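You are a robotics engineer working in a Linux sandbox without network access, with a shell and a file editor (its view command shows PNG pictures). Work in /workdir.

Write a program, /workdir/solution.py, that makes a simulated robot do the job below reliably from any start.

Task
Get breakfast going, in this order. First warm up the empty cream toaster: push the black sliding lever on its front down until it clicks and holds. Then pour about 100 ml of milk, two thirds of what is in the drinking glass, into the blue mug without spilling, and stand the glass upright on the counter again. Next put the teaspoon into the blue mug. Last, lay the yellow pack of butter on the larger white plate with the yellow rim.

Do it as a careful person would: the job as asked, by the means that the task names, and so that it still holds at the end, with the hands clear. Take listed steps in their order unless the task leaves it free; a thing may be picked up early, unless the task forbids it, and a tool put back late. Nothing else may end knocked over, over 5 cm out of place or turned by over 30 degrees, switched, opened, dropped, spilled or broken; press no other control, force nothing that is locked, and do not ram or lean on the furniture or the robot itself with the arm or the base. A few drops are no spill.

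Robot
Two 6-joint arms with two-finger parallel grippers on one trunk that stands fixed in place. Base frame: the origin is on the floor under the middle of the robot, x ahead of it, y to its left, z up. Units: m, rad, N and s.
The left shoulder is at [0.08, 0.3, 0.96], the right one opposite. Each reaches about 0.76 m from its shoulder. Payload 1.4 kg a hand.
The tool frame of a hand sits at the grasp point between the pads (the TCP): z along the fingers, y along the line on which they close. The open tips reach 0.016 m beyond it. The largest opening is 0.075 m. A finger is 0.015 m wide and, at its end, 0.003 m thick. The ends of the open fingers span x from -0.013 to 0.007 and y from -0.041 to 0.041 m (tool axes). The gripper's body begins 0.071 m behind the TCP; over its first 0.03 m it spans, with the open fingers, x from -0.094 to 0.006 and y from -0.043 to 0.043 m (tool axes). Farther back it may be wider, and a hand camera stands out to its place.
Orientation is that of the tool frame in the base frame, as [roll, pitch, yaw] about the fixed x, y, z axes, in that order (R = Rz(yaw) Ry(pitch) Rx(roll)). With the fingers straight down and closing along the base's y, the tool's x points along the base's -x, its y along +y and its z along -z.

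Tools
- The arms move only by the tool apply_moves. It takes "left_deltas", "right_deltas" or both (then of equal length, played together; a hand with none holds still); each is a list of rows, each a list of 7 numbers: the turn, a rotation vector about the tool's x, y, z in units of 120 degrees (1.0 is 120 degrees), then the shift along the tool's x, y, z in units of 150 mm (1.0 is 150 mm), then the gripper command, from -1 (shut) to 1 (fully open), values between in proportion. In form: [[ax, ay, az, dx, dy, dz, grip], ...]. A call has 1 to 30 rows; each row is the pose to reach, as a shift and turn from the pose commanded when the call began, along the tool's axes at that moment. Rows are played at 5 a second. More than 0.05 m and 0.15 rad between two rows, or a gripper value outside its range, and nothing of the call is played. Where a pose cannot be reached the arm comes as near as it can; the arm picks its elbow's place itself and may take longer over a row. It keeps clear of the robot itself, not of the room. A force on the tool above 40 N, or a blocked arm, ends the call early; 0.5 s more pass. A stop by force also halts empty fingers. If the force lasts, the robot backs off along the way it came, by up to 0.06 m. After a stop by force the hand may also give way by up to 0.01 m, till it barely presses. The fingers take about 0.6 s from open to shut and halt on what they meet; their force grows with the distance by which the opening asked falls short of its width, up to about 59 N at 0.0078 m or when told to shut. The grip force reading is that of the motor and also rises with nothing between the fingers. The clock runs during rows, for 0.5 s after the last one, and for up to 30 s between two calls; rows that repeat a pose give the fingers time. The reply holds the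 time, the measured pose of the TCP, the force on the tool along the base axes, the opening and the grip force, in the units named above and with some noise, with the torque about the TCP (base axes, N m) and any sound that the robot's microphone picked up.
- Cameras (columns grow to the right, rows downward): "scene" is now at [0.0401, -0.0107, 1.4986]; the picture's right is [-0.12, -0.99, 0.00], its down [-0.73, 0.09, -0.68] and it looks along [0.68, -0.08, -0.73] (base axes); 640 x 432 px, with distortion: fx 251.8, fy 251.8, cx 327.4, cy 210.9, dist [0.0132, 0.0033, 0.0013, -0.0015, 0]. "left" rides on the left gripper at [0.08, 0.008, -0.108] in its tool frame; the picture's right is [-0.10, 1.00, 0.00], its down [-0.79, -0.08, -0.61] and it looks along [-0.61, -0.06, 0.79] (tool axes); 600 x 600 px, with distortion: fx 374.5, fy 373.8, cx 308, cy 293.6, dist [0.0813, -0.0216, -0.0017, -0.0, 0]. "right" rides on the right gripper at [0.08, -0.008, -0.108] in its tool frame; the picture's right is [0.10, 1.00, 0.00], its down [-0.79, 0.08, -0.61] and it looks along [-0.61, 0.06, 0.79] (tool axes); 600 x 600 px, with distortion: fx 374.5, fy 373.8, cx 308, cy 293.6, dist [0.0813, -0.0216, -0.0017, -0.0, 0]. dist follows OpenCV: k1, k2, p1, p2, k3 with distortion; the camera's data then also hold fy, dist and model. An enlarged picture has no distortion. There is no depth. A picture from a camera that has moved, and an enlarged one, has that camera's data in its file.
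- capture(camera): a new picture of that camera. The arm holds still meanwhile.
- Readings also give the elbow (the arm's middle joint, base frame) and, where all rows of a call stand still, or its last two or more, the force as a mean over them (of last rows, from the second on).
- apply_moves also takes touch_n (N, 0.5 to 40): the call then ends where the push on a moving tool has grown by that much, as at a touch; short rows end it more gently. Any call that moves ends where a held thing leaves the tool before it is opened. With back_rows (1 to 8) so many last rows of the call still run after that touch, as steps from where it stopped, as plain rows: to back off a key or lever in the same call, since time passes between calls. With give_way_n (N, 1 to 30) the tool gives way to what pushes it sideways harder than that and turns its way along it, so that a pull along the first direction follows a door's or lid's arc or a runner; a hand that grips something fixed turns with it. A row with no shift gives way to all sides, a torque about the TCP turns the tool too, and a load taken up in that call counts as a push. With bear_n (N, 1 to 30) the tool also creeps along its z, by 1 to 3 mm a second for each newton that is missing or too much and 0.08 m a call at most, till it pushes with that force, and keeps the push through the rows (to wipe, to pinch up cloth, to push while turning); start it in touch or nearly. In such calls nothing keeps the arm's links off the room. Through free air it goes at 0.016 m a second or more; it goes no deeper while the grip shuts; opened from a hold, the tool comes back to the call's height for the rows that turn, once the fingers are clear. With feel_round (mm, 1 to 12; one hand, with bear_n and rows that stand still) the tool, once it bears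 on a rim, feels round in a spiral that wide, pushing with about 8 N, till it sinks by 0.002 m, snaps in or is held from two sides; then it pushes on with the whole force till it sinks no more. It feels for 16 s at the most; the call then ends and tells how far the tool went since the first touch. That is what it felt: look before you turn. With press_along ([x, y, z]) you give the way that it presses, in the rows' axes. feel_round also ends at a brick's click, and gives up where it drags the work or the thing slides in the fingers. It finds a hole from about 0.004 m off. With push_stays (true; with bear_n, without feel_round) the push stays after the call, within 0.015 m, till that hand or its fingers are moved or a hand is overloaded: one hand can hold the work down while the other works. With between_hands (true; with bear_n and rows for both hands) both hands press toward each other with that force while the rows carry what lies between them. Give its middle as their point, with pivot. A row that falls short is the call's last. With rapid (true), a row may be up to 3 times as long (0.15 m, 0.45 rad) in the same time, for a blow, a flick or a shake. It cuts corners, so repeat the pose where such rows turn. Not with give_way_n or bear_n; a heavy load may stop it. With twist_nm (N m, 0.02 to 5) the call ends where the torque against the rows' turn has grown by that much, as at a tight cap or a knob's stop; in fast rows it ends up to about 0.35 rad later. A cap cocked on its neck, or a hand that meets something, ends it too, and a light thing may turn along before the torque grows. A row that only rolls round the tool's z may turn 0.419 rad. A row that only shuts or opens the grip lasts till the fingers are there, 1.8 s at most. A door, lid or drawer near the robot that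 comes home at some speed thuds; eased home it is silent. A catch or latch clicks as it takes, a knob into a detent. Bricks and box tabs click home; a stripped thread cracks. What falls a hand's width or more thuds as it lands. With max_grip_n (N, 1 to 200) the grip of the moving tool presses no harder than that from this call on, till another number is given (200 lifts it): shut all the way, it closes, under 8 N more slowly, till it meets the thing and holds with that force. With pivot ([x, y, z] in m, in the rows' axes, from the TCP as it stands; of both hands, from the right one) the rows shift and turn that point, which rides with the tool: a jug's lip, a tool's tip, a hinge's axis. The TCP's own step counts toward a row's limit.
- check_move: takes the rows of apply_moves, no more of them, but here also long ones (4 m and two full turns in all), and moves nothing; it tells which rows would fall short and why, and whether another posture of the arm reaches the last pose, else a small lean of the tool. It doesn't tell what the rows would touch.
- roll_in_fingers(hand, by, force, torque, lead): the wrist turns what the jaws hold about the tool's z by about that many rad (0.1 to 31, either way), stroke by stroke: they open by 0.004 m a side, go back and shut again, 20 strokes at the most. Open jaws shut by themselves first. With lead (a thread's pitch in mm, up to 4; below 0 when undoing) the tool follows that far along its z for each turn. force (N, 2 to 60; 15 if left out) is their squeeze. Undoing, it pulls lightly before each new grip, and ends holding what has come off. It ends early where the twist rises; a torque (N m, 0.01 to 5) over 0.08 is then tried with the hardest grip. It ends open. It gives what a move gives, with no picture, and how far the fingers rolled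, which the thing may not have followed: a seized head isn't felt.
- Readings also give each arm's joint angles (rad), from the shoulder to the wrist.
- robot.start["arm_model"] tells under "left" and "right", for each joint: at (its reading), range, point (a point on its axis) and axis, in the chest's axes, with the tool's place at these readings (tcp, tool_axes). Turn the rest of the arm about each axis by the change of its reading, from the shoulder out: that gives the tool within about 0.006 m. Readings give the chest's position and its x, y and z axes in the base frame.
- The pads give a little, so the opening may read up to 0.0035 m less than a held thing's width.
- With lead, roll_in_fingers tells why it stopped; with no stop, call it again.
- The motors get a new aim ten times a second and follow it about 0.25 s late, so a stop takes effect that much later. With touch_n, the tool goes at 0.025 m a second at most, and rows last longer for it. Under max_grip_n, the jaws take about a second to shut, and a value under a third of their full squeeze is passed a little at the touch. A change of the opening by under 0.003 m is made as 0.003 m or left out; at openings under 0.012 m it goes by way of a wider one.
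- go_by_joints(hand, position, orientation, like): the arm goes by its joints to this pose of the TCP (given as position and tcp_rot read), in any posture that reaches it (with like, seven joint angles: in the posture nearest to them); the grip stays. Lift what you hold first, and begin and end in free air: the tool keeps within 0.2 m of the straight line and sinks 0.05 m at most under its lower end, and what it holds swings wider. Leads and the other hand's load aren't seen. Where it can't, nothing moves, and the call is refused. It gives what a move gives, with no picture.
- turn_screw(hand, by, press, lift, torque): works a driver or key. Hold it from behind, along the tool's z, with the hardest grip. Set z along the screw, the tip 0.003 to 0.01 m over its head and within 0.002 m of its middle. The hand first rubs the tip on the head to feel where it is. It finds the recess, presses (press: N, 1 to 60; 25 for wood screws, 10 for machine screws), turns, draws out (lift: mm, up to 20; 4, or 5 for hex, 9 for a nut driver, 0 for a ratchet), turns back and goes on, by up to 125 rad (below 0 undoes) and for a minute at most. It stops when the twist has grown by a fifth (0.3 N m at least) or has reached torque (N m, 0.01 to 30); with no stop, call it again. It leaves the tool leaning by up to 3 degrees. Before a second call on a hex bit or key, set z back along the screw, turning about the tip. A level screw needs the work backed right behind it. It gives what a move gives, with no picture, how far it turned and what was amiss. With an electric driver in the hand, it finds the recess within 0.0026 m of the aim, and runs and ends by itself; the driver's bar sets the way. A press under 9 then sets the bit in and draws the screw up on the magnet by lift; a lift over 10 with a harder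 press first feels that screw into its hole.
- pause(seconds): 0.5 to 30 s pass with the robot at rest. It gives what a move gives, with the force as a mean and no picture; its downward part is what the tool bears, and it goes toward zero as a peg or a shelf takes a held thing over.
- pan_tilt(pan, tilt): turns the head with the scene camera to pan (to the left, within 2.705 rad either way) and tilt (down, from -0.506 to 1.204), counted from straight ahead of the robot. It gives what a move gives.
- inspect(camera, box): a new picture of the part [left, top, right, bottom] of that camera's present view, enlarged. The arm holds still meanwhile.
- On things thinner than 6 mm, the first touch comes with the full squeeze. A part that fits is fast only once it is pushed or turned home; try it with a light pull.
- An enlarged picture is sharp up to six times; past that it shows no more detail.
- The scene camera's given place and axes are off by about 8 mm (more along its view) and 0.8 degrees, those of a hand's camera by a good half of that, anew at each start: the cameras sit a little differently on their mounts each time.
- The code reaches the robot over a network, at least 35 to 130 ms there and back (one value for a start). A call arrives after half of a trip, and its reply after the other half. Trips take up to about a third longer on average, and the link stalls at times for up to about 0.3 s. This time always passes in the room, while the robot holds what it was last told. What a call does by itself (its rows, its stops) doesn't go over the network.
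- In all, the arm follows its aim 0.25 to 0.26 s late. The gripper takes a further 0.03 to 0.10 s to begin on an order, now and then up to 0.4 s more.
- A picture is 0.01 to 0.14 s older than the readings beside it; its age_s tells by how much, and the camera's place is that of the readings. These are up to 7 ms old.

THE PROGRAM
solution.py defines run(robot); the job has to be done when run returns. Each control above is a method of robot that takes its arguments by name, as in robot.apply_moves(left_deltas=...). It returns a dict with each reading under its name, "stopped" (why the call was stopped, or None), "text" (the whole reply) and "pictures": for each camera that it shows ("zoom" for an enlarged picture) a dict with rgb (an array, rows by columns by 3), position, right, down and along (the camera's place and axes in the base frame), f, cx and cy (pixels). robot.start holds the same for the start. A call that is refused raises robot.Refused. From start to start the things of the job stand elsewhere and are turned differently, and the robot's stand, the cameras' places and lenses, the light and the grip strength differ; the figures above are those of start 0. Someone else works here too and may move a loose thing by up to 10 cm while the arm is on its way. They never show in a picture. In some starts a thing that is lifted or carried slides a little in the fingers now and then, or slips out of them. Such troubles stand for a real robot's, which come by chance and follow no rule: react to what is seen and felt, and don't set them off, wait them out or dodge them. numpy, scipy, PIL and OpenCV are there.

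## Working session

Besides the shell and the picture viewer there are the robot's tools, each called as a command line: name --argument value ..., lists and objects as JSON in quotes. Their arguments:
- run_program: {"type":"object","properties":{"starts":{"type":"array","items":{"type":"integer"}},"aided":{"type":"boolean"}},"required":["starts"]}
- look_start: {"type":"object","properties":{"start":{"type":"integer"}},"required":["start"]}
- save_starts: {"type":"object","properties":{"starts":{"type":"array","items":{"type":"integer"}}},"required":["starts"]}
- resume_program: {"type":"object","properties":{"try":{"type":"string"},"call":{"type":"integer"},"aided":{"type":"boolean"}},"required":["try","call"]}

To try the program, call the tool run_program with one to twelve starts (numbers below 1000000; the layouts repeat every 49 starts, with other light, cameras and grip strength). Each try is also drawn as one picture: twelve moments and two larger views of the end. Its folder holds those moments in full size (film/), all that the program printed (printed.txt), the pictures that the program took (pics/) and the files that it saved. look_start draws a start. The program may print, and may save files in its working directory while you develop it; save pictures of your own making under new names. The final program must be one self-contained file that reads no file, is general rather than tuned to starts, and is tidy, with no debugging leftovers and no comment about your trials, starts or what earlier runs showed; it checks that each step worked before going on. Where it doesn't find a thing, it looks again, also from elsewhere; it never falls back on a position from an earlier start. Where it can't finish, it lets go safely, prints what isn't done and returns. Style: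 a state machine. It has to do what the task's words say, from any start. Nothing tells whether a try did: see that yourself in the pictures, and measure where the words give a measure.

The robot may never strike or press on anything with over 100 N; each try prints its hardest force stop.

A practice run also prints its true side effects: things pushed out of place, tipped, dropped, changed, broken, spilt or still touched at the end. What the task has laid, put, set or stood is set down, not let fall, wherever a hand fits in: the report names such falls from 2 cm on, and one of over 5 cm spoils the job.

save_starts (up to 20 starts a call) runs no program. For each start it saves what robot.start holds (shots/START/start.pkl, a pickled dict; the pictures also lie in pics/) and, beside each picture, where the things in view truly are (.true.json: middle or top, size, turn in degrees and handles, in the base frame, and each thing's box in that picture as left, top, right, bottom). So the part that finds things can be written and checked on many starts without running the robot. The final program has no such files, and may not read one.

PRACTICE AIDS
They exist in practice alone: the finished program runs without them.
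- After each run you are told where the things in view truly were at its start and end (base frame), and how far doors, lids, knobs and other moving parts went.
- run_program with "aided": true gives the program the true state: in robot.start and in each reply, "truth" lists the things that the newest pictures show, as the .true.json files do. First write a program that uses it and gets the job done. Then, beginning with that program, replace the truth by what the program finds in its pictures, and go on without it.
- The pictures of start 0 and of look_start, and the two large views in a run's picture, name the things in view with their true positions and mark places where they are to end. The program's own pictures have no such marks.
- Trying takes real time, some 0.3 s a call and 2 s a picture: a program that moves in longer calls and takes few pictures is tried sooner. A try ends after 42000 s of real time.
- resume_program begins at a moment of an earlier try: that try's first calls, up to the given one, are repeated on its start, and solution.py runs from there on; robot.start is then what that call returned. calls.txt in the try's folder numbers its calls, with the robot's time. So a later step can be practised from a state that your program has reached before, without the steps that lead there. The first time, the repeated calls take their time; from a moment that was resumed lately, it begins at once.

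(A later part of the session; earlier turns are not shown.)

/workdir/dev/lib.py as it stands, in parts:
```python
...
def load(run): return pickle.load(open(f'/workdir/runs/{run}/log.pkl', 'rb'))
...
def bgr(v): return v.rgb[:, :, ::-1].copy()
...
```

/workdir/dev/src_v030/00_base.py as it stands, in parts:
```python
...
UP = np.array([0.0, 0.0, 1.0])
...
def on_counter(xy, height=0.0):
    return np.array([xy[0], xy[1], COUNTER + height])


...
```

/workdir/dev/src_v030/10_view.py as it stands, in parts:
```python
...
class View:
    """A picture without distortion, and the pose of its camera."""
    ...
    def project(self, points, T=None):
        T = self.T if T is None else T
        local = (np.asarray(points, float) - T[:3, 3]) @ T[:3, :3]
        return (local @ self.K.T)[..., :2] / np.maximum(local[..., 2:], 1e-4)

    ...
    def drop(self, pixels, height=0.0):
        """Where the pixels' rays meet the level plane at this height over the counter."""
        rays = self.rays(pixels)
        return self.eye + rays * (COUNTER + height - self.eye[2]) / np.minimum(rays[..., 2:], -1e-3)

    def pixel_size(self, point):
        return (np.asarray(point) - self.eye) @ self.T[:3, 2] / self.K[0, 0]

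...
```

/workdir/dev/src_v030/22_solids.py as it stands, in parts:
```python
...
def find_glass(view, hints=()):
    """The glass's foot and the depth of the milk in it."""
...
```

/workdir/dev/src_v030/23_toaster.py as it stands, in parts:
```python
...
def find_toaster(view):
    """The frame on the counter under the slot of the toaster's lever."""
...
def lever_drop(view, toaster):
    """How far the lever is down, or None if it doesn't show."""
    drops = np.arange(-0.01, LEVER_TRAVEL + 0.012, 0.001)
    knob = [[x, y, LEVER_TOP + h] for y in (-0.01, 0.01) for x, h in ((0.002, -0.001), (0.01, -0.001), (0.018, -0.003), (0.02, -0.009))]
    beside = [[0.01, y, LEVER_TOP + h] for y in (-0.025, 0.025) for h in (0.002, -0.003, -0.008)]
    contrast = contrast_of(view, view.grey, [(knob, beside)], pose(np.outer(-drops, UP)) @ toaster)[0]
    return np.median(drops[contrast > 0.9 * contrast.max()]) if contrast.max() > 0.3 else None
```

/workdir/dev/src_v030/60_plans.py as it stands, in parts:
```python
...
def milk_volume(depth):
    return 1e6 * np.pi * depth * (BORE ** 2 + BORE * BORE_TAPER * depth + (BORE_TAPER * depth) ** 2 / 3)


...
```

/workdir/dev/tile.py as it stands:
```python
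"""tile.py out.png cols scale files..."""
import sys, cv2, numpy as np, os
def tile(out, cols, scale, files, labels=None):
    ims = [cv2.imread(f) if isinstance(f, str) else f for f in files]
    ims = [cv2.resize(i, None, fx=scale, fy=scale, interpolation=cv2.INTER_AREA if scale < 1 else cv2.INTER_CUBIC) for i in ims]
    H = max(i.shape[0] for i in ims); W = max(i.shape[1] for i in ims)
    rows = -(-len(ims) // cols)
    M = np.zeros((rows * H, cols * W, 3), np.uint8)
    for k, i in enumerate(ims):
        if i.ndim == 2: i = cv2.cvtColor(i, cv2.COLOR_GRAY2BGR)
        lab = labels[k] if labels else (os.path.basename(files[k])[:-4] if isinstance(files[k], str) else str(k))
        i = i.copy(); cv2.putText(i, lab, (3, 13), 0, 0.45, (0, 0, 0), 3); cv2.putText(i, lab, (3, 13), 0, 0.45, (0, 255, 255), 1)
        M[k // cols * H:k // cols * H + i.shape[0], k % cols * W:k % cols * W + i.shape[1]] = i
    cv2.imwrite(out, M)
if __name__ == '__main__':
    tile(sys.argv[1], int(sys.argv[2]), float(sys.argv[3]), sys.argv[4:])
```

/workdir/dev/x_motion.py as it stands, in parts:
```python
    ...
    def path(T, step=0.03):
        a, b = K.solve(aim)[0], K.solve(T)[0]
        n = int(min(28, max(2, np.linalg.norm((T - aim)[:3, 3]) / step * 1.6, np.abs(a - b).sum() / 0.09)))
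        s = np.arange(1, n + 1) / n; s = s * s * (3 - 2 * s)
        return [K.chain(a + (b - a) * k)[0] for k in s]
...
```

run_program --starts '[40,41,42,43,44,45,46,47,48,500,600,700]'

```text
start 40: the program ran to its end; ended at 320 s after 183 calls; force stops 0; side effects: none; picture: runs/030_start40/film.png
truly, at the start (base frame, m): toaster lever middle [0.761, 0.148, 1.016], slid to -0.0 (shut 0.0, open 0.076); drinking glass middle [0.49, -0.31, 0.945], turned 68.0 degrees; enamel mug middle [0.63, -0.378, 0.93], turned 91.0 degrees; teaspoon middle [0.528, 0.139, 0.897], turned 69.0 degrees; butter pack middle [0.531, 0.306, 0.91], turned 33.0 degrees; plate middle [0.58, -0.07, 0.899], turned 0.0 degrees; toaster cancel button middle [0.653, 0.167, 0.928], slid to -0.0 (shut 0.0, open 0.002); toaster browning dial middle [0.655, 0.107, 0.928], turned to 100.0 degrees (shut 0.0, open 250.0); cutlery drawer middle [0.681, 0.058, 0.724], slid to 0.0 (shut 0.0, open 0.359); kettle switch middle [0.707, -0.213, 0.928], turned to 0.0 degrees (shut 0.0, open 14.0); toaster middle [0.792, 0.151, 0.985], turned -84.0 degrees; tea drawer middle [0.681, -0.485, 0.724], slid to 0.0 (shut 0.0, open 0.359); enamel mug middle [0.543, -0.674, 0.93], turned 160.0 degrees
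truly, at the end (base frame, m): toaster lever middle [0.761, 0.148, 1.016], slid to -0.0 (shut 0.0, open 0.076); drinking glass middle [0.503, -0.311, 0.945], turned 68.0 degrees; enamel mug middle [0.63, -0.378, 0.93], turned 91.0 degrees; teaspoon middle [0.612, -0.396, 0.95], turned -10.0 degrees; butter pack middle [0.586, -0.071, 0.914], turned -40.0 degrees; plate middle [0.58, -0.07, 0.899], turned 0.0 degrees; enamel mug middle [0.543, -0.674, 0.93], turned 160.0 degrees; coffee machine switch middle [0.681, -0.601, 0.908], turned to -7.0 degrees (shut -7.0, open 7.0)
truly, parts that move: toaster lever slides from 0 (shut) to 76 (open) mm: -0 at the start, -0 to 75.8 on the way, -0 at the end; toaster cancel button slides from 0 (shut) to 2 (open) mm: -0 at the start, -0 to -0 on the way, -0 at the end; toaster browning dial turns from 0 (shut) to 250 (open) degrees: 100 at the start, 100 to 100 on the way, 100 at the end; cutlery drawer slides from 0 (shut) to 359 (open) mm: 0 at the start, 0 to 0 on the way, 0 at the end; kettle switch turns from 0 (shut) to 14 (open) degrees: 0 at the start, 0 to 0 on the way, 0 at the end; tea drawer slides from 0 (shut) to 359 (open) mm: 0 at the start, 0 to 0 on the way, 0 at the end; kettle lid turns from 0 (shut) to 82 (open) degrees: -0 at the start, -0 to -0 on the way, -0 at the end; coffee machine switch turns from -7 (shut) to 7 (open) degrees: -7 at the start, -7 to -7 on the way, -7 at the end
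take_spoon: the spoon slipped out of the fingers

start 41: the program ran to its end; ended at 280 s after 157 calls; force stops 0; side effects: none; picture: runs/030_start41/film.png
truly, at the start (base frame, m): toaster lever middle [0.761, 0.248, 1.016], slid to -0.0 (shut 0.0, open 0.076); drinking glass middle [0.584, -0.162, 0.945], turned -102.0 degrees; enamel mug middle [0.571, -0.302, 0.93], turned 112.0 degrees; teaspoon middle [0.555, 0.22, 0.897], turned 32.0 degrees; butter pack middle [0.564, 0.355, 0.91], turned -44.0 degrees; plate middle [0.58, 0.03, 0.899], turned 0.0 degrees; toaster cancel button middle [0.653, 0.267, 0.928], slid to -0.0 (shut 0.0, open 0.002); toaster browning dial middle [0.655, 0.207, 0.928], turned to 100.0 degrees (shut 0.0, open 250.0); enamel mug middle [0.543, -0.574, 0.93], turned 160.0 degrees; tea drawer middle [0.681, -0.385, 0.724], slid to 0.0 (shut 0.0, open 0.359); coffee machine switch middle [0.681, -0.501, 0.908], turned to -7.0 degrees (shut -7.0, open 7.0); cutlery drawer middle [0.681, 0.158, 0.724], slid to 0.0 (shut 0.0, open 0.359); kettle switch middle [0.707, -0.113, 0.928], turned to 0.0 degrees (shut 0.0, open 14.0); coffee jug middle [0.742, -0.447, 0.996], turned 176.0 degrees; toaster middle [0.792, 0.251, 0.985], turned -84.0 degrees
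truly, at the end (base frame, m): toaster lever middle [0.761, 0.248, 1.016], slid to -0.0 (shut 0.0, open 0.076); drinking glass middle [0.584, -0.163, 0.945], turned -103.0 degrees; enamel mug middle [0.571, -0.302, 0.93], turned 112.0 degrees; butter pack middle [0.583, 0.029, 0.914], turned -31.0 degrees; plate middle [0.58, 0.03, 0.899], turned 0.0 degrees; enamel mug middle [0.543, -0.574, 0.93], turned 160.0 degrees; slice of bread middle [0.53, -0.831, 0.897]
truly, parts that move: toaster lever slides from 0 (shut) to 76 (open) mm: -0 at the start, -0 to 75.7 on the way, -0 at the end; toaster cancel button slides from 0 (shut) to 2 (open) mm: -0 at the start, -0 to -0 on the way, -0 at the end; toaster browning dial turns from 0 (shut) to 250 (open) degrees: 100 at the start, 100 to 100 on the way, 100 at the end; tea drawer slides from 0 (shut) to 359 (open) mm: 0 at the start, 0 to 0 on the way, 0 at the end; coffee machine switch turns from -7 (shut) to 7 (open) degrees: -7 at the start, -7 to -7 on the way, -7 at the end; cutlery drawer slides from 0 (shut) to 359 (open) mm: 0 at the start, 0 to 0 on the way, 0 at the end; kettle switch turns from 0 (shut) to 14 (open) degrees: 0 at the start, 0 to 0 on the way, 0 at the end; kettle lid turns from 0 (shut) to 82 (open) degrees: -0 at the start, -0 to -0 on the way, -0 at the end

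start 42: the program ran to its end; ended at 303 s after 161 calls; force stops 0; side effects: none; picture: runs/030_start42/film.png
truly, at the start (base frame, m): toaster lever middle [0.761, 0.148, 1.016], slid to -0.0 (shut 0.0, open 0.076); drinking glass middle [0.6, -0.252, 0.945], turned -88.0 degrees; enamel mug middle [0.501, -0.438, 0.93], turned -129.0 degrees; teaspoon middle [0.504, 0.174, 0.897], turned -150.0 degrees; butter pack middle [0.583, 0.297, 0.91], turned -67.0 degrees; plate middle [0.58, -0.07, 0.899], turned 0.0 degrees; toaster cancel button middle [0.653, 0.167, 0.928], slid to -0.0 (shut 0.0, open 0.002); kettle switch middle [0.707, -0.213, 0.928], turned to 0.0 degrees (shut 0.0, open 14.0); toaster browning dial middle [0.655, 0.107, 0.928], turned to 100.0 degrees (shut 0.0, open 250.0); tea drawer middle [0.681, -0.485, 0.724], slid to 0.0 (shut 0.0, open 0.359); cutlery drawer middle [0.681, 0.058, 0.724], slid to 0.0 (shut 0.0, open 0.359); enamel mug middle [0.543, -0.674, 0.93], turned 160.0 degrees; kettle middle [0.807, -0.213, 1.004], turned -104.0 degrees; toaster middle [0.792, 0.151, 0.985], turned -84.0 degrees; kettle base middle [0.814, -0.183, 0.901], turned -104.0 degrees; coffee jug middle [0.742, -0.547, 0.996], turned 176.0 degrees
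truly, at the end (base frame, m): toaster lever middle [0.761, 0.148, 1.016], slid to -0.0 (shut 0.0, open 0.076); drinking glass middle [0.6, -0.252, 0.945], turned -89.0 degrees; enamel mug middle [0.501, -0.438, 0.93], turned -129.0 degrees; teaspoon middle [0.525, -0.431, 0.948], turned 174.0 degrees; butter pack middle [0.581, -0.072, 0.914], turned -40.0 degrees; plate middle [0.58, -0.07, 0.899], turned 0.0 degrees; enamel mug middle [0.543, -0.674, 0.93], turned 160.0 degrees; coffee machine switch middle [0.681, -0.601, 0.908], turned to -7.0 degrees (shut -7.0, open 7.0)
truly, parts that move: toaster lever slides from 0 (shut) to 76 (open) mm: -0 at the start, -0 to 75.7 on the way, -0 at the end; toaster cancel button slides from 0 (shut) to 2 (open) mm: -0 at the start, -0 to -0 on the way, -0 at the end; kettle switch turns from 0 (shut) to 14 (open) degrees: 0 at the start, 0 to 0 on the way, 0 at the end; toaster browning dial turns from 0 (shut) to 250 (open) degrees: 100 at the start, 100 to 100 on the way, 100 at the end; tea drawer slides from 0 (shut) to 359 (open) mm: 0 at the start, 0 to 0 on the way, 0 at the end; cutlery drawer slides from 0 (shut) to 359 (open) mm: 0 at the start, 0 to 0 on the way, 0 at the end; kettle lid turns from 0 (shut) to 82 (open) degrees: -0 at the start, -0 to -0 on the way, -0 at the end; coffee machine switch turns from -7 (shut) to 7 (open) degrees: -7 at the start, -7 to -7 on the way, -7 at the end
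take_butter: the butter is not seen where it was

start 43: the program ran to its end; ended at 310 s after 165 calls; force stops 0; side effects: none; picture: runs/030_start43/film.png
truly, at the start (base frame, m): toaster lever middle [0.811, 0.248, 1.016], slid to -0.0 (shut 0.0, open 0.076); drinking glass middle [0.622, -0.152, 0.945], turned 81.0 degrees; enamel mug middle [0.594, -0.276, 0.93], turned -92.0 degrees; teaspoon middle [0.576, 0.248, 0.897], turned -176.0 degrees; butter pack middle [0.623, 0.357, 0.91], turned -45.0 degrees; plate middle [0.63, 0.03, 0.899], turned 0.0 degrees; toaster browning dial middle [0.705, 0.207, 0.928], turned to 100.0 degrees (shut 0.0, open 250.0); enamel mug middle [0.593, -0.574, 0.93], turned 160.0 degrees; tea drawer middle [0.731, -0.385, 0.724], slid to 0.0 (shut 0.0, open 0.359); cutlery drawer middle [0.731, 0.158, 0.724], slid to 0.0 (shut 0.0, open 0.359); kettle switch middle [0.757, -0.113, 0.928], turned to 0.0 degrees (shut 0.0, open 14.0); coffee jug middle [0.792, -0.447, 0.996], turned 176.0 degrees
truly, at the end (base frame, m): toaster lever middle [0.811, 0.248, 1.016], slid to -0.0 (shut 0.0, open 0.076); drinking glass middle [0.624, -0.15, 0.945], turned 81.0 degrees; enamel mug middle [0.594, -0.276, 0.93], turned -92.0 degrees; butter pack middle [0.633, 0.029, 0.914], turned -30.0 degrees; plate middle [0.63, 0.03, 0.899], turned 0.0 degrees; enamel mug middle [0.593, -0.574, 0.93], turned 160.0 degrees
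truly, parts that move: toaster lever slides from 0 (shut) to 76 (open) mm: -0 at the start, -0 to 75.6 on the way, -0 at the end; toaster browning dial turns from 0 (shut) to 250 (open) degrees: 100 at the start, 100 to 100 on the way, 100 at the end; tea drawer slides from 0 (shut) to 359 (open) mm: 0 at the start, 0 to 0 on the way, 0 at the end; cutlery drawer slides from 0 (shut) to 359 (open) mm: 0 at the start, 0 to 0 on the way, 0 at the end; kettle switch turns from 0 (shut) to 14 (open) degrees: 0 at the start, 0 to 0 on the way, 0 at the end; toaster cancel button slides from 0 (shut) to 2 (open) mm: -0 at the start, -0 to -0 on the way, -0 at the end; kettle lid turns from 0 (shut) to 82 (open) degrees: -0 at the start, -0 to -0 on the way, -0 at the end; coffee machine switch turns from -7 (shut) to 7 (open) degrees: -7 at the start, -7 to -7 on the way, -7 at the end

start 44: the program ran to its end; ended at 362 s after 187 calls; force stops 0; side effects: none; picture: runs/030_start44/film.png
truly, at the start (base frame, m): toaster lever middle [0.761, 0.148, 1.016], slid to -0.0 (shut 0.0, open 0.076); drinking glass middle [0.608, -0.313, 0.945], turned -11.0 degrees; enamel mug middle [0.519, -0.494, 0.93], turned -21.0 degrees; breakfast counter top [0.77, -1.3, 0.89], turned -90.0 degrees; teaspoon middle [0.527, 0.133, 0.897], turned 22.0 degrees; butter pack middle [0.549, 0.29, 0.91], turned 50.0 degrees; plate middle [0.58, -0.07, 0.899], turned 0.0 degrees; kettle switch middle [0.707, -0.213, 0.928], turned to 0.0 degrees (shut 0.0, open 14.0); toaster browning dial middle [0.655, 0.107, 0.928], turned to 100.0 degrees (shut 0.0, open 250.0); tea drawer middle [0.681, -0.485, 0.724], slid to 0.0 (shut 0.0, open 0.359); cutlery drawer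 middle [0.681, 0.058, 0.724], slid to 0.0 (shut 0.0, open 0.359); enamel mug middle [0.543, -0.674, 0.93], turned 160.0 degrees; kettle middle [0.807, -0.213, 1.004], turned -104.0 degrees; toaster middle [0.792, 0.151, 0.985], turned -84.0 degrees; kettle base middle [0.814, -0.183, 0.901], turned -104.0 degrees; coffee jug middle [0.742, -0.547, 0.996], turned 176.0 degrees
truly, at the end (base frame, m): toaster lever middle [0.761, 0.148, 1.016], slid to -0.0 (shut 0.0, open 0.076); drinking glass middle [0.613, -0.313, 0.945], turned -9.0 degrees; enamel mug middle [0.568, -0.567, 0.93], turned -20.0 degrees; teaspoon middle [0.538, -0.553, 0.948], turned -55.0 degrees; butter pack middle [0.588, -0.07, 0.914], turned -40.0 degrees; plate middle [0.58, -0.07, 0.899], turned 0.0 degrees; enamel mug middle [0.543, -0.674, 0.93], turned 160.0 degrees
truly, parts that move: toaster lever slides from 0 (shut) to 76 (open) mm: -0 at the start, -0 to 75.6 on the way, -0 at the end; kettle switch turns from 0 (shut) to 14 (open) degrees: 0 at the start, 0 to 0 on the way, 0 at the end; toaster browning dial turns from 0 (shut) to 250 (open) degrees: 100 at the start, 100 to 100 on the way, 100 at the end; tea drawer slides from 0 (shut) to 359 (open) mm: 0 at the start, 0 to 0 on the way, 0 at the end; cutlery drawer slides from 0 (shut) to 359 (open) mm: 0 at the start, 0 to 0 on the way, 0 at the end; toaster cancel button slides from 0 (shut) to 2 (open) mm: -0 at the start, -0 to -0 on the way, -0 at the end; kettle lid turns from 0 (shut) to 82 (open) degrees: -0 at the start, -0 to -0 on the way, -0 at the end; coffee machine switch turns from -7 (shut) to 7 (open) degrees: -7 at the start, -7 to -7 on the way, -7 at the end
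pour_milk: the mug is no longer where it was

start 45: the program ran to its end; ended at 298 s after 164 calls; force stops 0; side effects: none; picture: runs/030_start45/film.png
truly, at the start (base frame, m): toaster lever middle [0.761, 0.198, 1.016], slid to -0.0 (shut 0.0, open 0.076); drinking glass middle [0.648, -0.217, 0.945], turned -172.0 degrees; enamel mug middle [0.512, -0.42, 0.93], turned -8.0 degrees; teaspoon middle [0.575, 0.223, 0.897], turned -58.0 degrees; butter pack middle [0.518, 0.353, 0.91], turned -9.0 degrees; plate middle [0.58, -0.02, 0.899], turned 0.0 degrees; kettle switch middle [0.707, -0.163, 0.928], turned to 0.0 degrees (shut 0.0, open 14.0); tea drawer middle [0.681, -0.435, 0.724], slid to 0.0 (shut 0.0, open 0.359); enamel mug middle [0.543, -0.624, 0.93], turned 160.0 degrees; toaster browning dial middle [0.655, 0.157, 0.928], turned to 100.0 degrees (shut 0.0, open 250.0); coffee jug middle [0.742, -0.497, 0.996], turned 176.0 degrees; kettle middle [0.807, -0.163, 1.004], turned -104.0 degrees; cutlery drawer middle [0.681, 0.108, 0.724], slid to 0.0 (shut 0.0, open 0.359)
truly, at the end (base frame, m): toaster lever middle [0.761, 0.198, 1.016], slid to -0.0 (shut 0.0, open 0.076); drinking glass middle [0.648, -0.217, 0.945], turned -172.0 degrees; enamel mug middle [0.512, -0.421, 0.93], turned -8.0 degrees; butter pack middle [0.584, -0.02, 0.914], turned -29.0 degrees; plate middle [0.58, -0.02, 0.899], turned 0.0 degrees; enamel mug middle [0.543, -0.624, 0.93], turned 160.0 degrees; coffee machine switch middle [0.681, -0.551, 0.908], turned to -7.0 degrees (shut -7.0, open 7.0)
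truly, parts that move: toaster lever slides from 0 (shut) to 76 (open) mm: -0 at the start, -0 to 75.7 on the way, -0 at the end; kettle switch turns from 0 (shut) to 14 (open) degrees: 0 at the start, 0 to 0 on the way, 0 at the end; tea drawer slides from 0 (shut) to 359 (open) mm: 0 at the start, 0 to 0 on the way, 0 at the end; toaster browning dial turns from 0 (shut) to 250 (open) degrees: 100 at the start, 100 to 100 on the way, 100 at the end; cutlery drawer slides from 0 (shut) to 359 (open) mm: 0 at the start, 0 to 0 on the way, 0 at the end; toaster cancel button slides from 0 (shut) to 2 (open) mm: -0 at the start, -0 to -0 on the way, -0 at the end; kettle lid turns from 0 (shut) to 82 (open) degrees: -0 at the start, -0 to -0 on the way, -0 at the end; coffee machine switch turns from -7 (shut) to 7 (open) degrees: -7 at the start, -7 to -7 on the way, -7 at the end

start 46: the program ran to its end; ended at 286 s after 157 calls; force stops 1, the hardest at 44 N; side effects: none; picture: runs/030_start46/film.png
truly, at the start (base frame, m): toaster lever middle [0.761, 0.198, 1.016], slid to -0.0 (shut 0.0, open 0.076); drinking glass middle [0.521, -0.252, 0.945], turned 64.0 degrees; enamel mug middle [0.484, -0.392, 0.93], turned -95.0 degrees; teaspoon middle [0.508, 0.182, 0.897], turned -34.0 degrees; butter pack middle [0.569, 0.358, 0.91], turned 42.0 degrees; plate middle [0.58, -0.02, 0.899], turned 0.0 degrees; toaster browning dial middle [0.655, 0.157, 0.928], turned to 100.0 degrees (shut 0.0, open 250.0); cutlery drawer middle [0.681, 0.108, 0.724], slid to 0.0 (shut 0.0, open 0.359); enamel mug middle [0.543, -0.624, 0.93], turned 160.0 degrees; toaster middle [0.792, 0.201, 0.985], turned -84.0 degrees; kettle switch middle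 [0.707, -0.163, 0.928], turned to 0.0 degrees (shut 0.0, open 14.0); tea drawer middle [0.681, -0.435, 0.724], slid to 0.0 (shut 0.0, open 0.359)
truly, at the end (base frame, m): toaster lever middle [0.761, 0.198, 1.016], slid to -0.0 (shut 0.0, open 0.076); drinking glass middle [0.522, -0.251, 0.945], turned 66.0 degrees; enamel mug middle [0.484, -0.392, 0.93], turned -95.0 degrees; teaspoon middle [0.466, -0.379, 0.953], turned -13.0 degrees; butter pack middle [0.584, -0.023, 0.914], turned -31.0 degrees; plate middle [0.58, -0.02, 0.899], turned 0.0 degrees; enamel mug middle [0.543, -0.624, 0.93], turned 160.0 degrees
truly, parts that move: toaster lever slides from 0 (shut) to 76 (open) mm: -0 at the start, -0 to 75.4 on the way, -0 at the end; toaster browning dial turns from 0 (shut) to 250 (open) degrees: 100 at the start, 100 to 100 on the way, 100 at the end; cutlery drawer slides from 0 (shut) to 359 (open) mm: 0 at the start, 0 to 0 on the way, 0 at the end; kettle switch turns from 0 (shut) to 14 (open) degrees: 0 at the start, 0 to 0 on the way, 0 at the end; tea drawer slides from 0 (shut) to 359 (open) mm: 0 at the start, 0 to 0 on the way, 0 at the end; toaster cancel button slides from 0 (shut) to 2 (open) mm: -0 at the start, -0 to -0 on the way, -0 at the end; kettle lid turns from 0 (shut) to 82 (open) degrees: -0 at the start, -0 to -0 on the way, -0 at the end; coffee machine switch turns from -7 (shut) to 7 (open) degrees: -7 at the start, -7 to -7 on the way, -7 at the end
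press_lever: the left arm fell short: stopped in row 5 (left hand): the force on the tool passed its limit at 44 N (the readings are from after the stop); the commanded pose is now the measured one

start 47: the program ran to its end; ended at 424 s after 221 calls; force stops 1, the hardest at 40 N; side effects: none; picture: runs/030_start47/film.png
truly, at the start (base frame, m): toaster lever middle [0.761, 0.198, 1.016], slid to -0.0 (shut 0.0, open 0.076); drinking glass middle [0.613, -0.213, 0.945], turned -3.0 degrees; enamel mug middle [0.506, -0.419, 0.93], turned 146.0 degrees; teaspoon middle [0.544, 0.219, 0.897], turned -4.0 degrees; butter pack middle [0.576, 0.334, 0.91], turned -86.0 degrees; plate middle [0.58, -0.02, 0.899], turned 0.0 degrees; toaster cancel button middle [0.653, 0.217, 0.928], slid to -0.0 (shut 0.0, open 0.002); toaster browning dial middle [0.655, 0.157, 0.928], turned to 100.0 degrees (shut 0.0, open 250.0); kettle switch middle [0.707, -0.163, 0.928], turned to 0.0 degrees (shut 0.0, open 14.0); tea drawer middle [0.681, -0.435, 0.724], slid to 0.0 (shut 0.0, open 0.359); enamel mug middle [0.543, -0.624, 0.93], turned 160.0 degrees; cutlery drawer middle [0.681, 0.108, 0.724], slid to 0.0 (shut 0.0, open 0.359); coffee jug middle [0.742, -0.497, 0.996], turned 176.0 degrees; toaster middle [0.792, 0.201, 0.985], turned -84.0 degrees; kettle middle [0.807, -0.163, 1.004], turned -104.0 degrees; kettle base middle [0.814, -0.133, 0.901], turned -104.0 degrees
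truly, at the end (base frame, m): toaster lever middle [0.761, 0.198, 1.016], slid to -0.0 (shut 0.0, open 0.076); drinking glass middle [0.614, -0.212, 0.945], turned -3.0 degrees; enamel mug middle [0.505, -0.419, 0.93], turned 146.0 degrees; butter pack middle [0.585, -0.023, 0.914], turned 150.0 degrees; plate middle [0.58, -0.02, 0.899], turned 0.0 degrees; enamel mug middle [0.543, -0.624, 0.93], turned 160.0 degrees
truly, parts that move: toaster lever slides from 0 (shut) to 76 (open) mm: -0 at the start, -0 to 75.4 on the way, -0 at the end; toaster cancel button slides from 0 (shut) to 2 (open) mm: -0 at the start, -0 to -0 on the way, -0 at the end; toaster browning dial turns from 0 (shut) to 250 (open) degrees: 100 at the start, 100 to 100 on the way, 100 at the end; kettle switch turns from 0 (shut) to 14 (open) degrees: 0 at the start, 0 to 0 on the way, 0 at the end; tea drawer slides from 0 (shut) to 359 (open) mm: 0 at the start, 0 to 0 on the way, 0 at the end; cutlery drawer slides from 0 (shut) to 359 (open) mm: 0 at the start, 0 to 0 on the way, 0 at the end; kettle lid turns from 0 (shut) to 82 (open) degrees: -0 at the start, -0 to -0 on the way, -0 at the end; coffee machine switch turns from -7 (shut) to 7 (open) degrees: -7 at the start, -7 to -7 on the way, -7 at the end
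press_lever: the left arm fell short: stopped in row 4 (left hand): the force on the tool passed its limit at 40 N (the readings are from after the stop); the commanded pose is now the measured one
turn_butter: the butter is not seen where it was
lay_butter: the butter slipped out of the fingers

start 48: the program ran to its end; ended at 288 s after 161 calls; force stops 0; side effects: none; picture: runs/030_start48/film.png
truly, at the start (base frame, m): toaster lever middle [0.761, 0.198, 1.016], slid to -0.0 (shut 0.0, open 0.076); drinking glass middle [0.508, -0.2, 0.945], turned 102.0 degrees; enamel mug middle [0.576, -0.341, 0.93], turned 36.0 degrees; teaspoon middle [0.538, 0.211, 0.897], turned 19.0 degrees; butter pack middle [0.55, 0.335, 0.91], turned 179.0 degrees; plate middle [0.58, -0.02, 0.899], turned 0.0 degrees; toaster browning dial middle [0.655, 0.157, 0.928], turned to 100.0 degrees (shut 0.0, open 250.0); kettle switch middle [0.707, -0.163, 0.928], turned to 0.0 degrees (shut 0.0, open 14.0); tea drawer middle [0.681, -0.435, 0.724], slid to 0.0 (shut 0.0, open 0.359); enamel mug middle [0.543, -0.624, 0.93], turned 160.0 degrees; cutlery drawer middle [0.681, 0.108, 0.724], slid to 0.0 (shut 0.0, open 0.359); coffee jug middle [0.742, -0.497, 0.996], turned 176.0 degrees; toaster middle [0.792, 0.201, 0.985], turned -84.0 degrees; kettle middle [0.807, -0.163, 1.004], turned -104.0 degrees; kettle base middle [0.814, -0.133, 0.901], turned -104.0 degrees
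truly, at the end (base frame, m): toaster lever middle [0.761, 0.198, 1.016], slid to -0.0 (shut 0.0, open 0.076); drinking glass middle [0.511, -0.199, 0.945], turned 102.0 degrees; enamel mug middle [0.576, -0.341, 0.93], turned 36.0 degrees; butter pack middle [0.585, -0.023, 0.914], turned 151.0 degrees; plate middle [0.58, -0.02, 0.899], turned 0.0 degrees; enamel mug middle [0.543, -0.624, 0.93], turned 160.0 degrees
truly, parts that move: toaster lever slides from 0 (shut) to 76 (open) mm: -0 at the start, -0 to 75.7 on the way, -0 at the end; toaster browning dial turns from 0 (shut) to 250 (open) degrees: 100 at the start, 100 to 100 on the way, 100 at the end; kettle switch turns from 0 (shut) to 14 (open) degrees: 0 at the start, 0 to 0 on the way, 0 at the end; tea drawer slides from 0 (shut) to 359 (open) mm: 0 at the start, 0 to 0 on the way, 0 at the end; cutlery drawer slides from 0 (shut) to 359 (open) mm: 0 at the start, 0 to 0 on the way, 0 at the end; coffee machine switch turns from -7 (shut) to 7 (open) degrees: -7 at the start, -7 to -7 on the way, -7 at the end; toaster cancel button slides from 0 (shut) to 2 (open) mm: -0 at the start, -0 to -0 on the way, -0 at the end; kettle lid turns from 0 (shut) to 82 (open) degrees: -0 at the start, -0 to -0 on the way, -0 at the end

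start 500: the program ran to its end; ended at 304 s after 161 calls; force stops 0; side effects: none; picture: runs/030_start500/film.png
truly, at the start (base frame, m): toaster lever middle [0.811, 0.148, 1.016], slid to -0.0 (shut 0.0, open 0.076); drinking glass middle [0.614, -0.334, 0.945], turned 25.0 degrees; enamel mug middle [0.595, -0.486, 0.93], turned -76.0 degrees; teaspoon middle [0.565, 0.15, 0.897], turned -165.0 degrees; butter pack middle [0.588, 0.304, 0.91], turned 14.0 degrees; plate middle [0.63, -0.07, 0.899], turned 0.0 degrees; toaster browning dial middle [0.705, 0.107, 0.928], turned to 100.0 degrees (shut 0.0, open 250.0); kettle switch middle [0.757, -0.213, 0.928], turned to 0.0 degrees (shut 0.0, open 14.0); tea drawer middle [0.731, -0.485, 0.724], slid to 0.0 (shut 0.0, open 0.359); enamel mug middle [0.593, -0.674, 0.93], turned 160.0 degrees; cutlery drawer middle [0.731, 0.058, 0.724], slid to 0.0 (shut 0.0, open 0.359)
truly, at the end (base frame, m): toaster lever middle [0.811, 0.148, 1.016], slid to -0.0 (shut 0.0, open 0.076); drinking glass middle [0.616, -0.335, 0.945], turned 26.0 degrees; enamel mug middle [0.595, -0.486, 0.93], turned -76.0 degrees; teaspoon middle [0.612, -0.457, 0.955], turned -136.0 degrees; butter pack middle [0.623, -0.061, 0.914], turned -30.0 degrees; plate middle [0.63, -0.07, 0.899], turned 0.0 degrees; enamel mug middle [0.593, -0.674, 0.93], turned 160.0 degrees
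truly, parts that move: toaster lever slides from 0 (shut) to 76 (open) mm: -0 at the start, -0 to 75.6 on the way, -0 at the end; toaster browning dial turns from 0 (shut) to 250 (open) degrees: 100 at the start, 100 to 100 on the way, 100 at the end; kettle switch turns from 0 (shut) to 14 (open) degrees: 0 at the start, 0 to 0 on the way, 0 at the end; tea drawer slides from 0 (shut) to 359 (open) mm: 0 at the start, 0 to 0 on the way, 0 at the end; cutlery drawer slides from 0 (shut) to 359 (open) mm: 0 at the start, 0 to 0 on the way, 0 at the end; toaster cancel button slides from 0 (shut) to 2 (open) mm: -0 at the start, -0 to -0 on the way, -0 at the end; kettle lid turns from 0 (shut) to 82 (open) degrees: -0 at the start, -0 to -0 on the way, -0 at the end; coffee machine switch turns from -7 (shut) to 7 (open) degrees: -7 at the start, -7 to -7 on the way, -7 at the end

start 600: the program ran to its end; ended at 303 s after 167 calls; force stops 0; side effects: none; picture: runs/030_start600/film.png
truly, at the start (base frame, m): toaster lever middle [0.761, 0.198, 1.016], slid to -0.0 (shut 0.0, open 0.076); drinking glass middle [0.588, -0.202, 0.945], turned -77.0 degrees; enamel mug middle [0.607, -0.321, 0.93], turned 22.0 degrees; teaspoon middle [0.526, 0.204, 0.897], turned 145.0 degrees; butter pack middle [0.546, 0.324, 0.91], turned 173.0 degrees; plate middle [0.58, -0.02, 0.899], turned 0.0 degrees; toaster browning dial middle [0.655, 0.157, 0.928], turned to 100.0 degrees (shut 0.0, open 250.0); kettle switch middle [0.707, -0.163, 0.928], turned to 0.0 degrees (shut 0.0, open 14.0); tea drawer middle [0.681, -0.435, 0.724], slid to 0.0 (shut 0.0, open 0.359); enamel mug middle [0.543, -0.624, 0.93], turned 160.0 degrees; cutlery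 drawer middle [0.681, 0.108, 0.724], slid to 0.0 (shut 0.0, open 0.359); coffee jug middle [0.742, -0.497, 0.996], turned 176.0 degrees; toaster middle [0.792, 0.201, 0.985], turned -84.0 degrees; kettle middle [0.807, -0.163, 1.004], turned -104.0 degrees; kettle base middle [0.814, -0.133, 0.901], turned -104.0 degrees
truly, at the end (base frame, m): toaster lever middle [0.761, 0.198, 1.016], slid to -0.0 (shut 0.0, open 0.076); drinking glass middle [0.588, -0.201, 0.945], turned -76.0 degrees; enamel mug middle [0.607, -0.321, 0.93], turned 23.0 degrees; teaspoon middle [0.608, -0.337, 0.951], turned 169.0 degrees; butter pack middle [0.581, -0.022, 0.914], turned 150.0 degrees; plate middle [0.58, -0.02, 0.899], turned 0.0 degrees; enamel mug middle [0.543, -0.624, 0.93], turned 160.0 degrees
truly, parts that move: toaster lever slides from 0 (shut) to 76 (open) mm: -0 at the start, -0 to 75.6 on the way, -0 at the end; toaster browning dial turns from 0 (shut) to 250 (open) degrees: 100 at the start, 100 to 100 on the way, 100 at the end; kettle switch turns from 0 (shut) to 14 (open) degrees: 0 at the start, 0 to 0 on the way, 0 at the end; tea drawer slides from 0 (shut) to 359 (open) mm: 0 at the start, 0 to 0 on the way, 0 at the end; cutlery drawer slides from 0 (shut) to 359 (open) mm: 0 at the start, 0 to 0 on the way, 0 at the end; toaster cancel button slides from 0 (shut) to 2 (open) mm: -0 at the start, -0 to -0 on the way, -0 at the end; kettle lid turns from 0 (shut) to 82 (open) degrees: -0 at the start, -0 to -0 on the way, -0 at the end; coffee machine switch turns from -7 (shut) to 7 (open) degrees: -7 at the start, -7 to -7 on the way, -7 at the end
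take_spoon: the spoon is not seen where it was

start 700: the program ran to its end; ended at 350 s after 189 calls; force stops 0; side effects: none; picture: runs/030_start700/film.png
truly, at the start (base frame, m): toaster lever middle [0.811, 0.248, 1.016], slid to -0.0 (shut 0.0, open 0.076); drinking glass middle [0.565, -0.165, 0.945], turned 78.0 degrees; enamel mug middle [0.555, -0.274, 0.93], turned -172.0 degrees; teaspoon middle [0.588, 0.274, 0.897], turned -55.0 degrees; butter pack middle [0.595, 0.405, 0.91], turned -84.0 degrees; plate middle [0.63, 0.03, 0.899], turned 0.0 degrees; toaster browning dial middle [0.705, 0.207, 0.928], turned to 100.0 degrees (shut 0.0, open 250.0); enamel mug middle [0.593, -0.574, 0.93], turned 160.0 degrees; tea drawer middle [0.731, -0.385, 0.724], slid to 0.0 (shut 0.0, open 0.359); coffee machine switch middle [0.731, -0.501, 0.908], turned to -7.0 degrees (shut -7.0, open 7.0); cutlery drawer middle [0.731, 0.158, 0.724], slid to 0.0 (shut 0.0, open 0.359); kettle switch middle [0.757, -0.113, 0.928], turned to 0.0 degrees (shut 0.0, open 14.0); coffee jug middle [0.792, -0.447, 0.996], turned 176.0 degrees
truly, at the end (base frame, m): toaster lever middle [0.811, 0.248, 1.016], slid to -0.0 (shut 0.0, open 0.076); drinking glass middle [0.571, -0.165, 0.945], turned 78.0 degrees; enamel mug middle [0.555, -0.274, 0.93], turned -172.0 degrees; butter pack middle [0.636, 0.032, 0.914], turned 150.0 degrees; plate middle [0.63, 0.03, 0.899], turned 0.0 degrees; enamel mug middle [0.593, -0.574, 0.93], turned 160.0 degrees
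truly, parts that move: toaster lever slides from 0 (shut) to 76 (open) mm: -0 at the start, -0 to 75.9 on the way, -0 at the end; toaster browning dial turns from 0 (shut) to 250 (open) degrees: 100 at the start, 100 to 100 on the way, 100 at the end; tea drawer slides from 0 (shut) to 359 (open) mm: 0 at the start, 0 to 0 on the way, 0 at the end; coffee machine switch turns from -7 (shut) to 7 (open) degrees: -7 at the start, -7 to -7 on the way, -7 at the end; cutlery drawer slides from 0 (shut) to 359 (open) mm: 0 at the start, 0 to 0 on the way, 0 at the end; kettle switch turns from 0 (shut) to 14 (open) degrees: 0 at the start, 0 to 0 on the way, 0 at the end; toaster cancel button slides from 0 (shut) to 2 (open) mm: -0 at the start, -0 to -0 on the way, -0 at the end; kettle lid turns from 0 (shut) to 82 (open) degrees: -0 at the start, -0 to -0 on the way, -0 at the end
```

```bash
cd /workdir; ls runs/030_start41/pics | grep png | tr '\n' ' '; cat runs/030_start41/pics/$(ls runs/030_start41/pics | grep zoom.json | head -1); echo; head -20 runs/030_start41/calls.txt | cut -c1-200; cat dev/lib.py
```

```text
000_left.png 000_right.png 000_scene.png 005_scene.png 006_zoom.png 007_zoom.png 008_zoom.png 009_zoom.png 010_zoom.png 011_zoom.png 015_left.png 019_left.png 022_left.png 048_zoom.png 049_zoom.png 050_zoom.png 054_right.png 056_right.png 059_right.png 064_right.png 067_right.png 068_right.png 071_right.png 074_right.png 077_right.png 082_right.png 084_right.png 087_right.png 101_zoom.png 102_zoom.png 103_zoom.png 104_zoom.png 105_zoom.png 106_zoom.png 109_left.png 111_left.png 115_left.png 117_left.png 122_left.png 125_right.png 130_right.png 139_zoom.png 141_right.png 149_zoom.png 150_zoom.png 151_zoom.png 152_zoom.png 156_left.png 158_left.png 165_left.png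 168_left.png 170_left.png 174_zoom.png 176_left.png 186_zoom.png 187_zoom.png {"position": [0.0408, 0.0001, 1.4987], "right": [0.001, -1.0, 0.0], "down": [-0.7308, -0.0007, -0.6826], "along": [0.6826, 0.0007, -0.7308], "f": 1017.0, "cx": 663.6, "cy": 218.9, "age_s": 0.14}
1 3.8 s apply_moves
2 7.6 s apply_moves
3 8.7 s pan_tilt
4 8.8 s capture
5 8.8 s inspect
6 8.9 s inspect
7 9.0 s inspect
8 9.1 s inspect
9 10.5 s inspect
10 11.1 s inspect
11 12.9 s apply_moves
12 18.1 s apply_moves
13 18.5 s capture
14 21.3 s apply_moves
15 24.3 s apply_moves
16 24.6 s capture
17 26.0 s apply_moves
18 28.0 s apply_moves
19 28.3 s capture
20 29.6 s apply_moves
import glob, pickle, sys, time
sys.path.insert(0, '/workdir/dev')
from tile import tile
for _f in sorted(glob.glob('/workdir/src/*.py')):
    exec(compile(open(_f).read(), _f, 'exec'))
np.set_printoptions(precision=4, suppress=True, linewidth=200)
def load(run): return pickle.load(open(f'/workdir/runs/{run}/log.pkl', 'rb'))
def truth_of(tr, name):
    c = [t for t in tr or [] if t['name'] == name]
    return max(c, key=lambda t: t['centre'][1]) if c else None
def read_pose(r, side): return pose(r[side + '_position'], Rotation.from_euler('xyz', r[side + '_tcp_rot']).as_matrix())
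def bgr(v): return v.rgb[:, :, ::-1].copy()
def dots(im, px, col=(255, 0, 255), r=1):
    for p in np.reshape(px, (-1, 2)):
        if np.abs(p).max() < 5000: cv2.circle(im, (int(round(p[0] * 8)), int(round(p[1] * 8))), r * 8 if r else 3, col, -1, cv2.LINE_AA, 3)
    return im
def prepared():
    D = pickle.load(open('/tmp/prep.pkl', 'rb'))
    for s, d in D.items():
        for w in d['views']:
            v = View(w['pic']); v.T = w['T']
            if w['cam'] in ('left', 'right'): v.free[420:] = False
            w['view'] = v
    return D
def views(run):
    import os
    if not os.path.isdir('/workdir/runs/'+run): run=os.path.basename(sorted(glob.glob('/workdir/runs/*_start'+run))[-1])
    L=load(run)
    for e in L:
        if 'jpg' in e: e['rgb']=cv2.imdecode(e['jpg'],1)
        v=View.__new__(View); v.rgb,v.K,v.T,v.located=e['rgb'],e['K'],e['T'],e['located']
        v.free=np.unpackbits(e['free'])[:v.rgb.shape[0]*v.rgb.shape[1]].reshape(v.rgb.shape[:2])>0
        v.grey=cv2.cvtColor(v.rgb,cv2.COLOR_RGB2GRAY).astype(np.float32); e['view']=v
    return L
```

```bash
cd /workdir; cat > /tmp/t101.py <<'E'
import sys; sys.path.insert(0,'/workdir/dev')
from lib import *
import json
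T={40:((.49,-.31),(.63,-.378),(.58,-.07)),41:((.584,-.162),(.571,-.302),(.58,.03)),42:((.6,-.252),(.501,-.438),(.58,-.07)),43:((.622,-.152),(.594,-.276),(.63,.03)),
44:((.608,-.313),(.568,-.567),(.58,-.07)),45:((.648,-.217),(.512,-.42),(.58,-.02)),46:((.521,-.252),(.484,-.392),(.58,-.02)),47:((.613,-.213),(.506,-.419),(.58,-.02)),
48:((.508,-.2),(.576,-.341),(.58,-.02)),500:((.614,-.334),(.595,-.486),(.63,-.07)),600:((.588,-.202),(.607,-.321),(.58,-.02)),700:((.565,-.165),(.555,-.274),(.63,.03))}
rows=[]
def crop(v,p,half):
    c=v.project(p); w=half/v.pixel_size(p)
    M=np.array([[130/w,0,130-c[0]*130/w],[0,130/w,130-c[1]*130/w]])
    return cv2.warpAffine(bgr(v),M,(260,260),flags=cv2.INTER_AREA)
for s,(g,m,p) in T.items():
    Z=[]
    for f in sorted(glob.glob(f'runs/030_start{s}/pics/*_zoom.png')):
        d=json.load(open(f[:-3]+'json')); d['rgb']=cv2.imread(f)[:,:,::-1]; v=View(d); v.n=int(f.split('/')[-1][:3]); v.c=v.drop((320,217),0.03)[:2]; Z.append(v)
    first_right=min(int(f.split('/')[-1][:3]) for f in glob.glob(f'runs/030_start{s}/pics/*_right.png') if '/000_' not in f)
    last_left=max(n for n in (int(f.split('/')[-1][:3]) for f in glob.glob(f'runs/030_start{s}/pics/*_left.png')) if n<first_right)
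    Z=[v for v in Z if v.n>last_left]
    at=lambda q:[v for v in Z if np.linalg.norm(v.c-q)<0.035]
    t=Z[0]; toaster=find_toaster(t); drop=lever_drop(t,toaster)
    G=at(g); vol=[milk_volume(find_glass(v)[1]) for v in (G[0],G[-1])]
    M=[v for v in at(m) if v.n>G[-1].n]
    print(s,'lever down %.0f mm'%(1000*drop),'milk before %.0f after %.0f poured %.0f share %.2f'%(vol[0],vol[1],vol[0]-vol[1],1-vol[1]/vol[0]))
    row=[crop(t,toaster[:3,3]+0.1*UP,0.11),crop(G[0],on_counter(g,.05),.08),crop(G[-1],on_counter(g,.05),.08),crop(M[0],on_counter(m,.03),.11),crop(M[-1],on_counter(m,.06),.08),crop(Z[-1],on_counter(p,.02),.12)]
    cv2.putText(row[0],str(s),(5,22),0,0.8,(0,0,255),2); rows.append(np.hstack(row))
for k in range(3): cv2.imwrite(f'/tmp/c{k}.png',np.vstack(rows[4*k:4*k+4]))
E
python3 /tmp/t101.py
```

```text
40 lever down 74 mm milk before 160 after 55 poured 104 share 0.65
41 lever down 75 mm milk before 156 after 60 poured 96 share 0.61
42 lever down 75 mm milk before 161 after 58 poured 103 share 0.64
43 lever down 75 mm milk before 153 after 53 poured 100 share 0.65
44 lever down 75 mm milk before 149 after 49 poured 99 share 0.67
45 lever down 75 mm milk before 152 after 54 poured 99 share 0.65
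46 lever down 76 mm milk before 144 after 46 poured 99 share 0.68Traceback (most recent call last):
  File "/tmp/t101.py", line 24, in <module>
    row=[crop(t,toaster[:3,3]+0.1*UP,0.11),crop(G[0],on_counter(g,.05),.08),crop(G[-1],on_counter(g,.05),.08),crop(M[0],on_counter(m,.03),.11),crop(M[-1],on_counter(m,.06),.08),crop(Z[-1],on_counter(p,.02),.12)]
                                                                                                                   ~^^^
IndexError: list index out of range
```

```bash
cd /workdir; sed -i 's/M=\[v for v in at(m) if v.n>G\[-1\].n\]/M=[v for v in Z if v.n>G[-1].n and np.linalg.norm(v.c-m)<0.08 and np.linalg.norm(v.c-m)<np.linalg.norm(v.c-g)]/' /tmp/t101.py; python3 /tmp/t101.py
```

```text
40 lever down 74 mm milk before 160 after 55 poured 104 share 0.65
41 lever down 75 mm milk before 156 after 60 poured 96 share 0.61
42 lever down 75 mm milk before 161 after 58 poured 103 share 0.64
43 lever down 75 mm milk before 153 after 53 poured 100 share 0.65
44 lever down 75 mm milk before 149 after 49 poured 99 share 0.67
45 lever down 75 mm milk before 152 after 54 poured 99 share 0.65
46 lever down 76 mm milk before 144 after 46 poured 99 share 0.68
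47 lever down 75 mm milk before 149 after 47 poured 102 share 0.68
48 lever down 76 mm milk before 146 after 51 poured 95 share 0.65
500 lever down 75 mm milk before 160 after 50 poured 109 share 0.69
600 lever down 75 mm milk before 151 after 47 poured 104 share 0.69
700 lever down 76 mm milk before 155 after 58 poured 97 share 0.63
```

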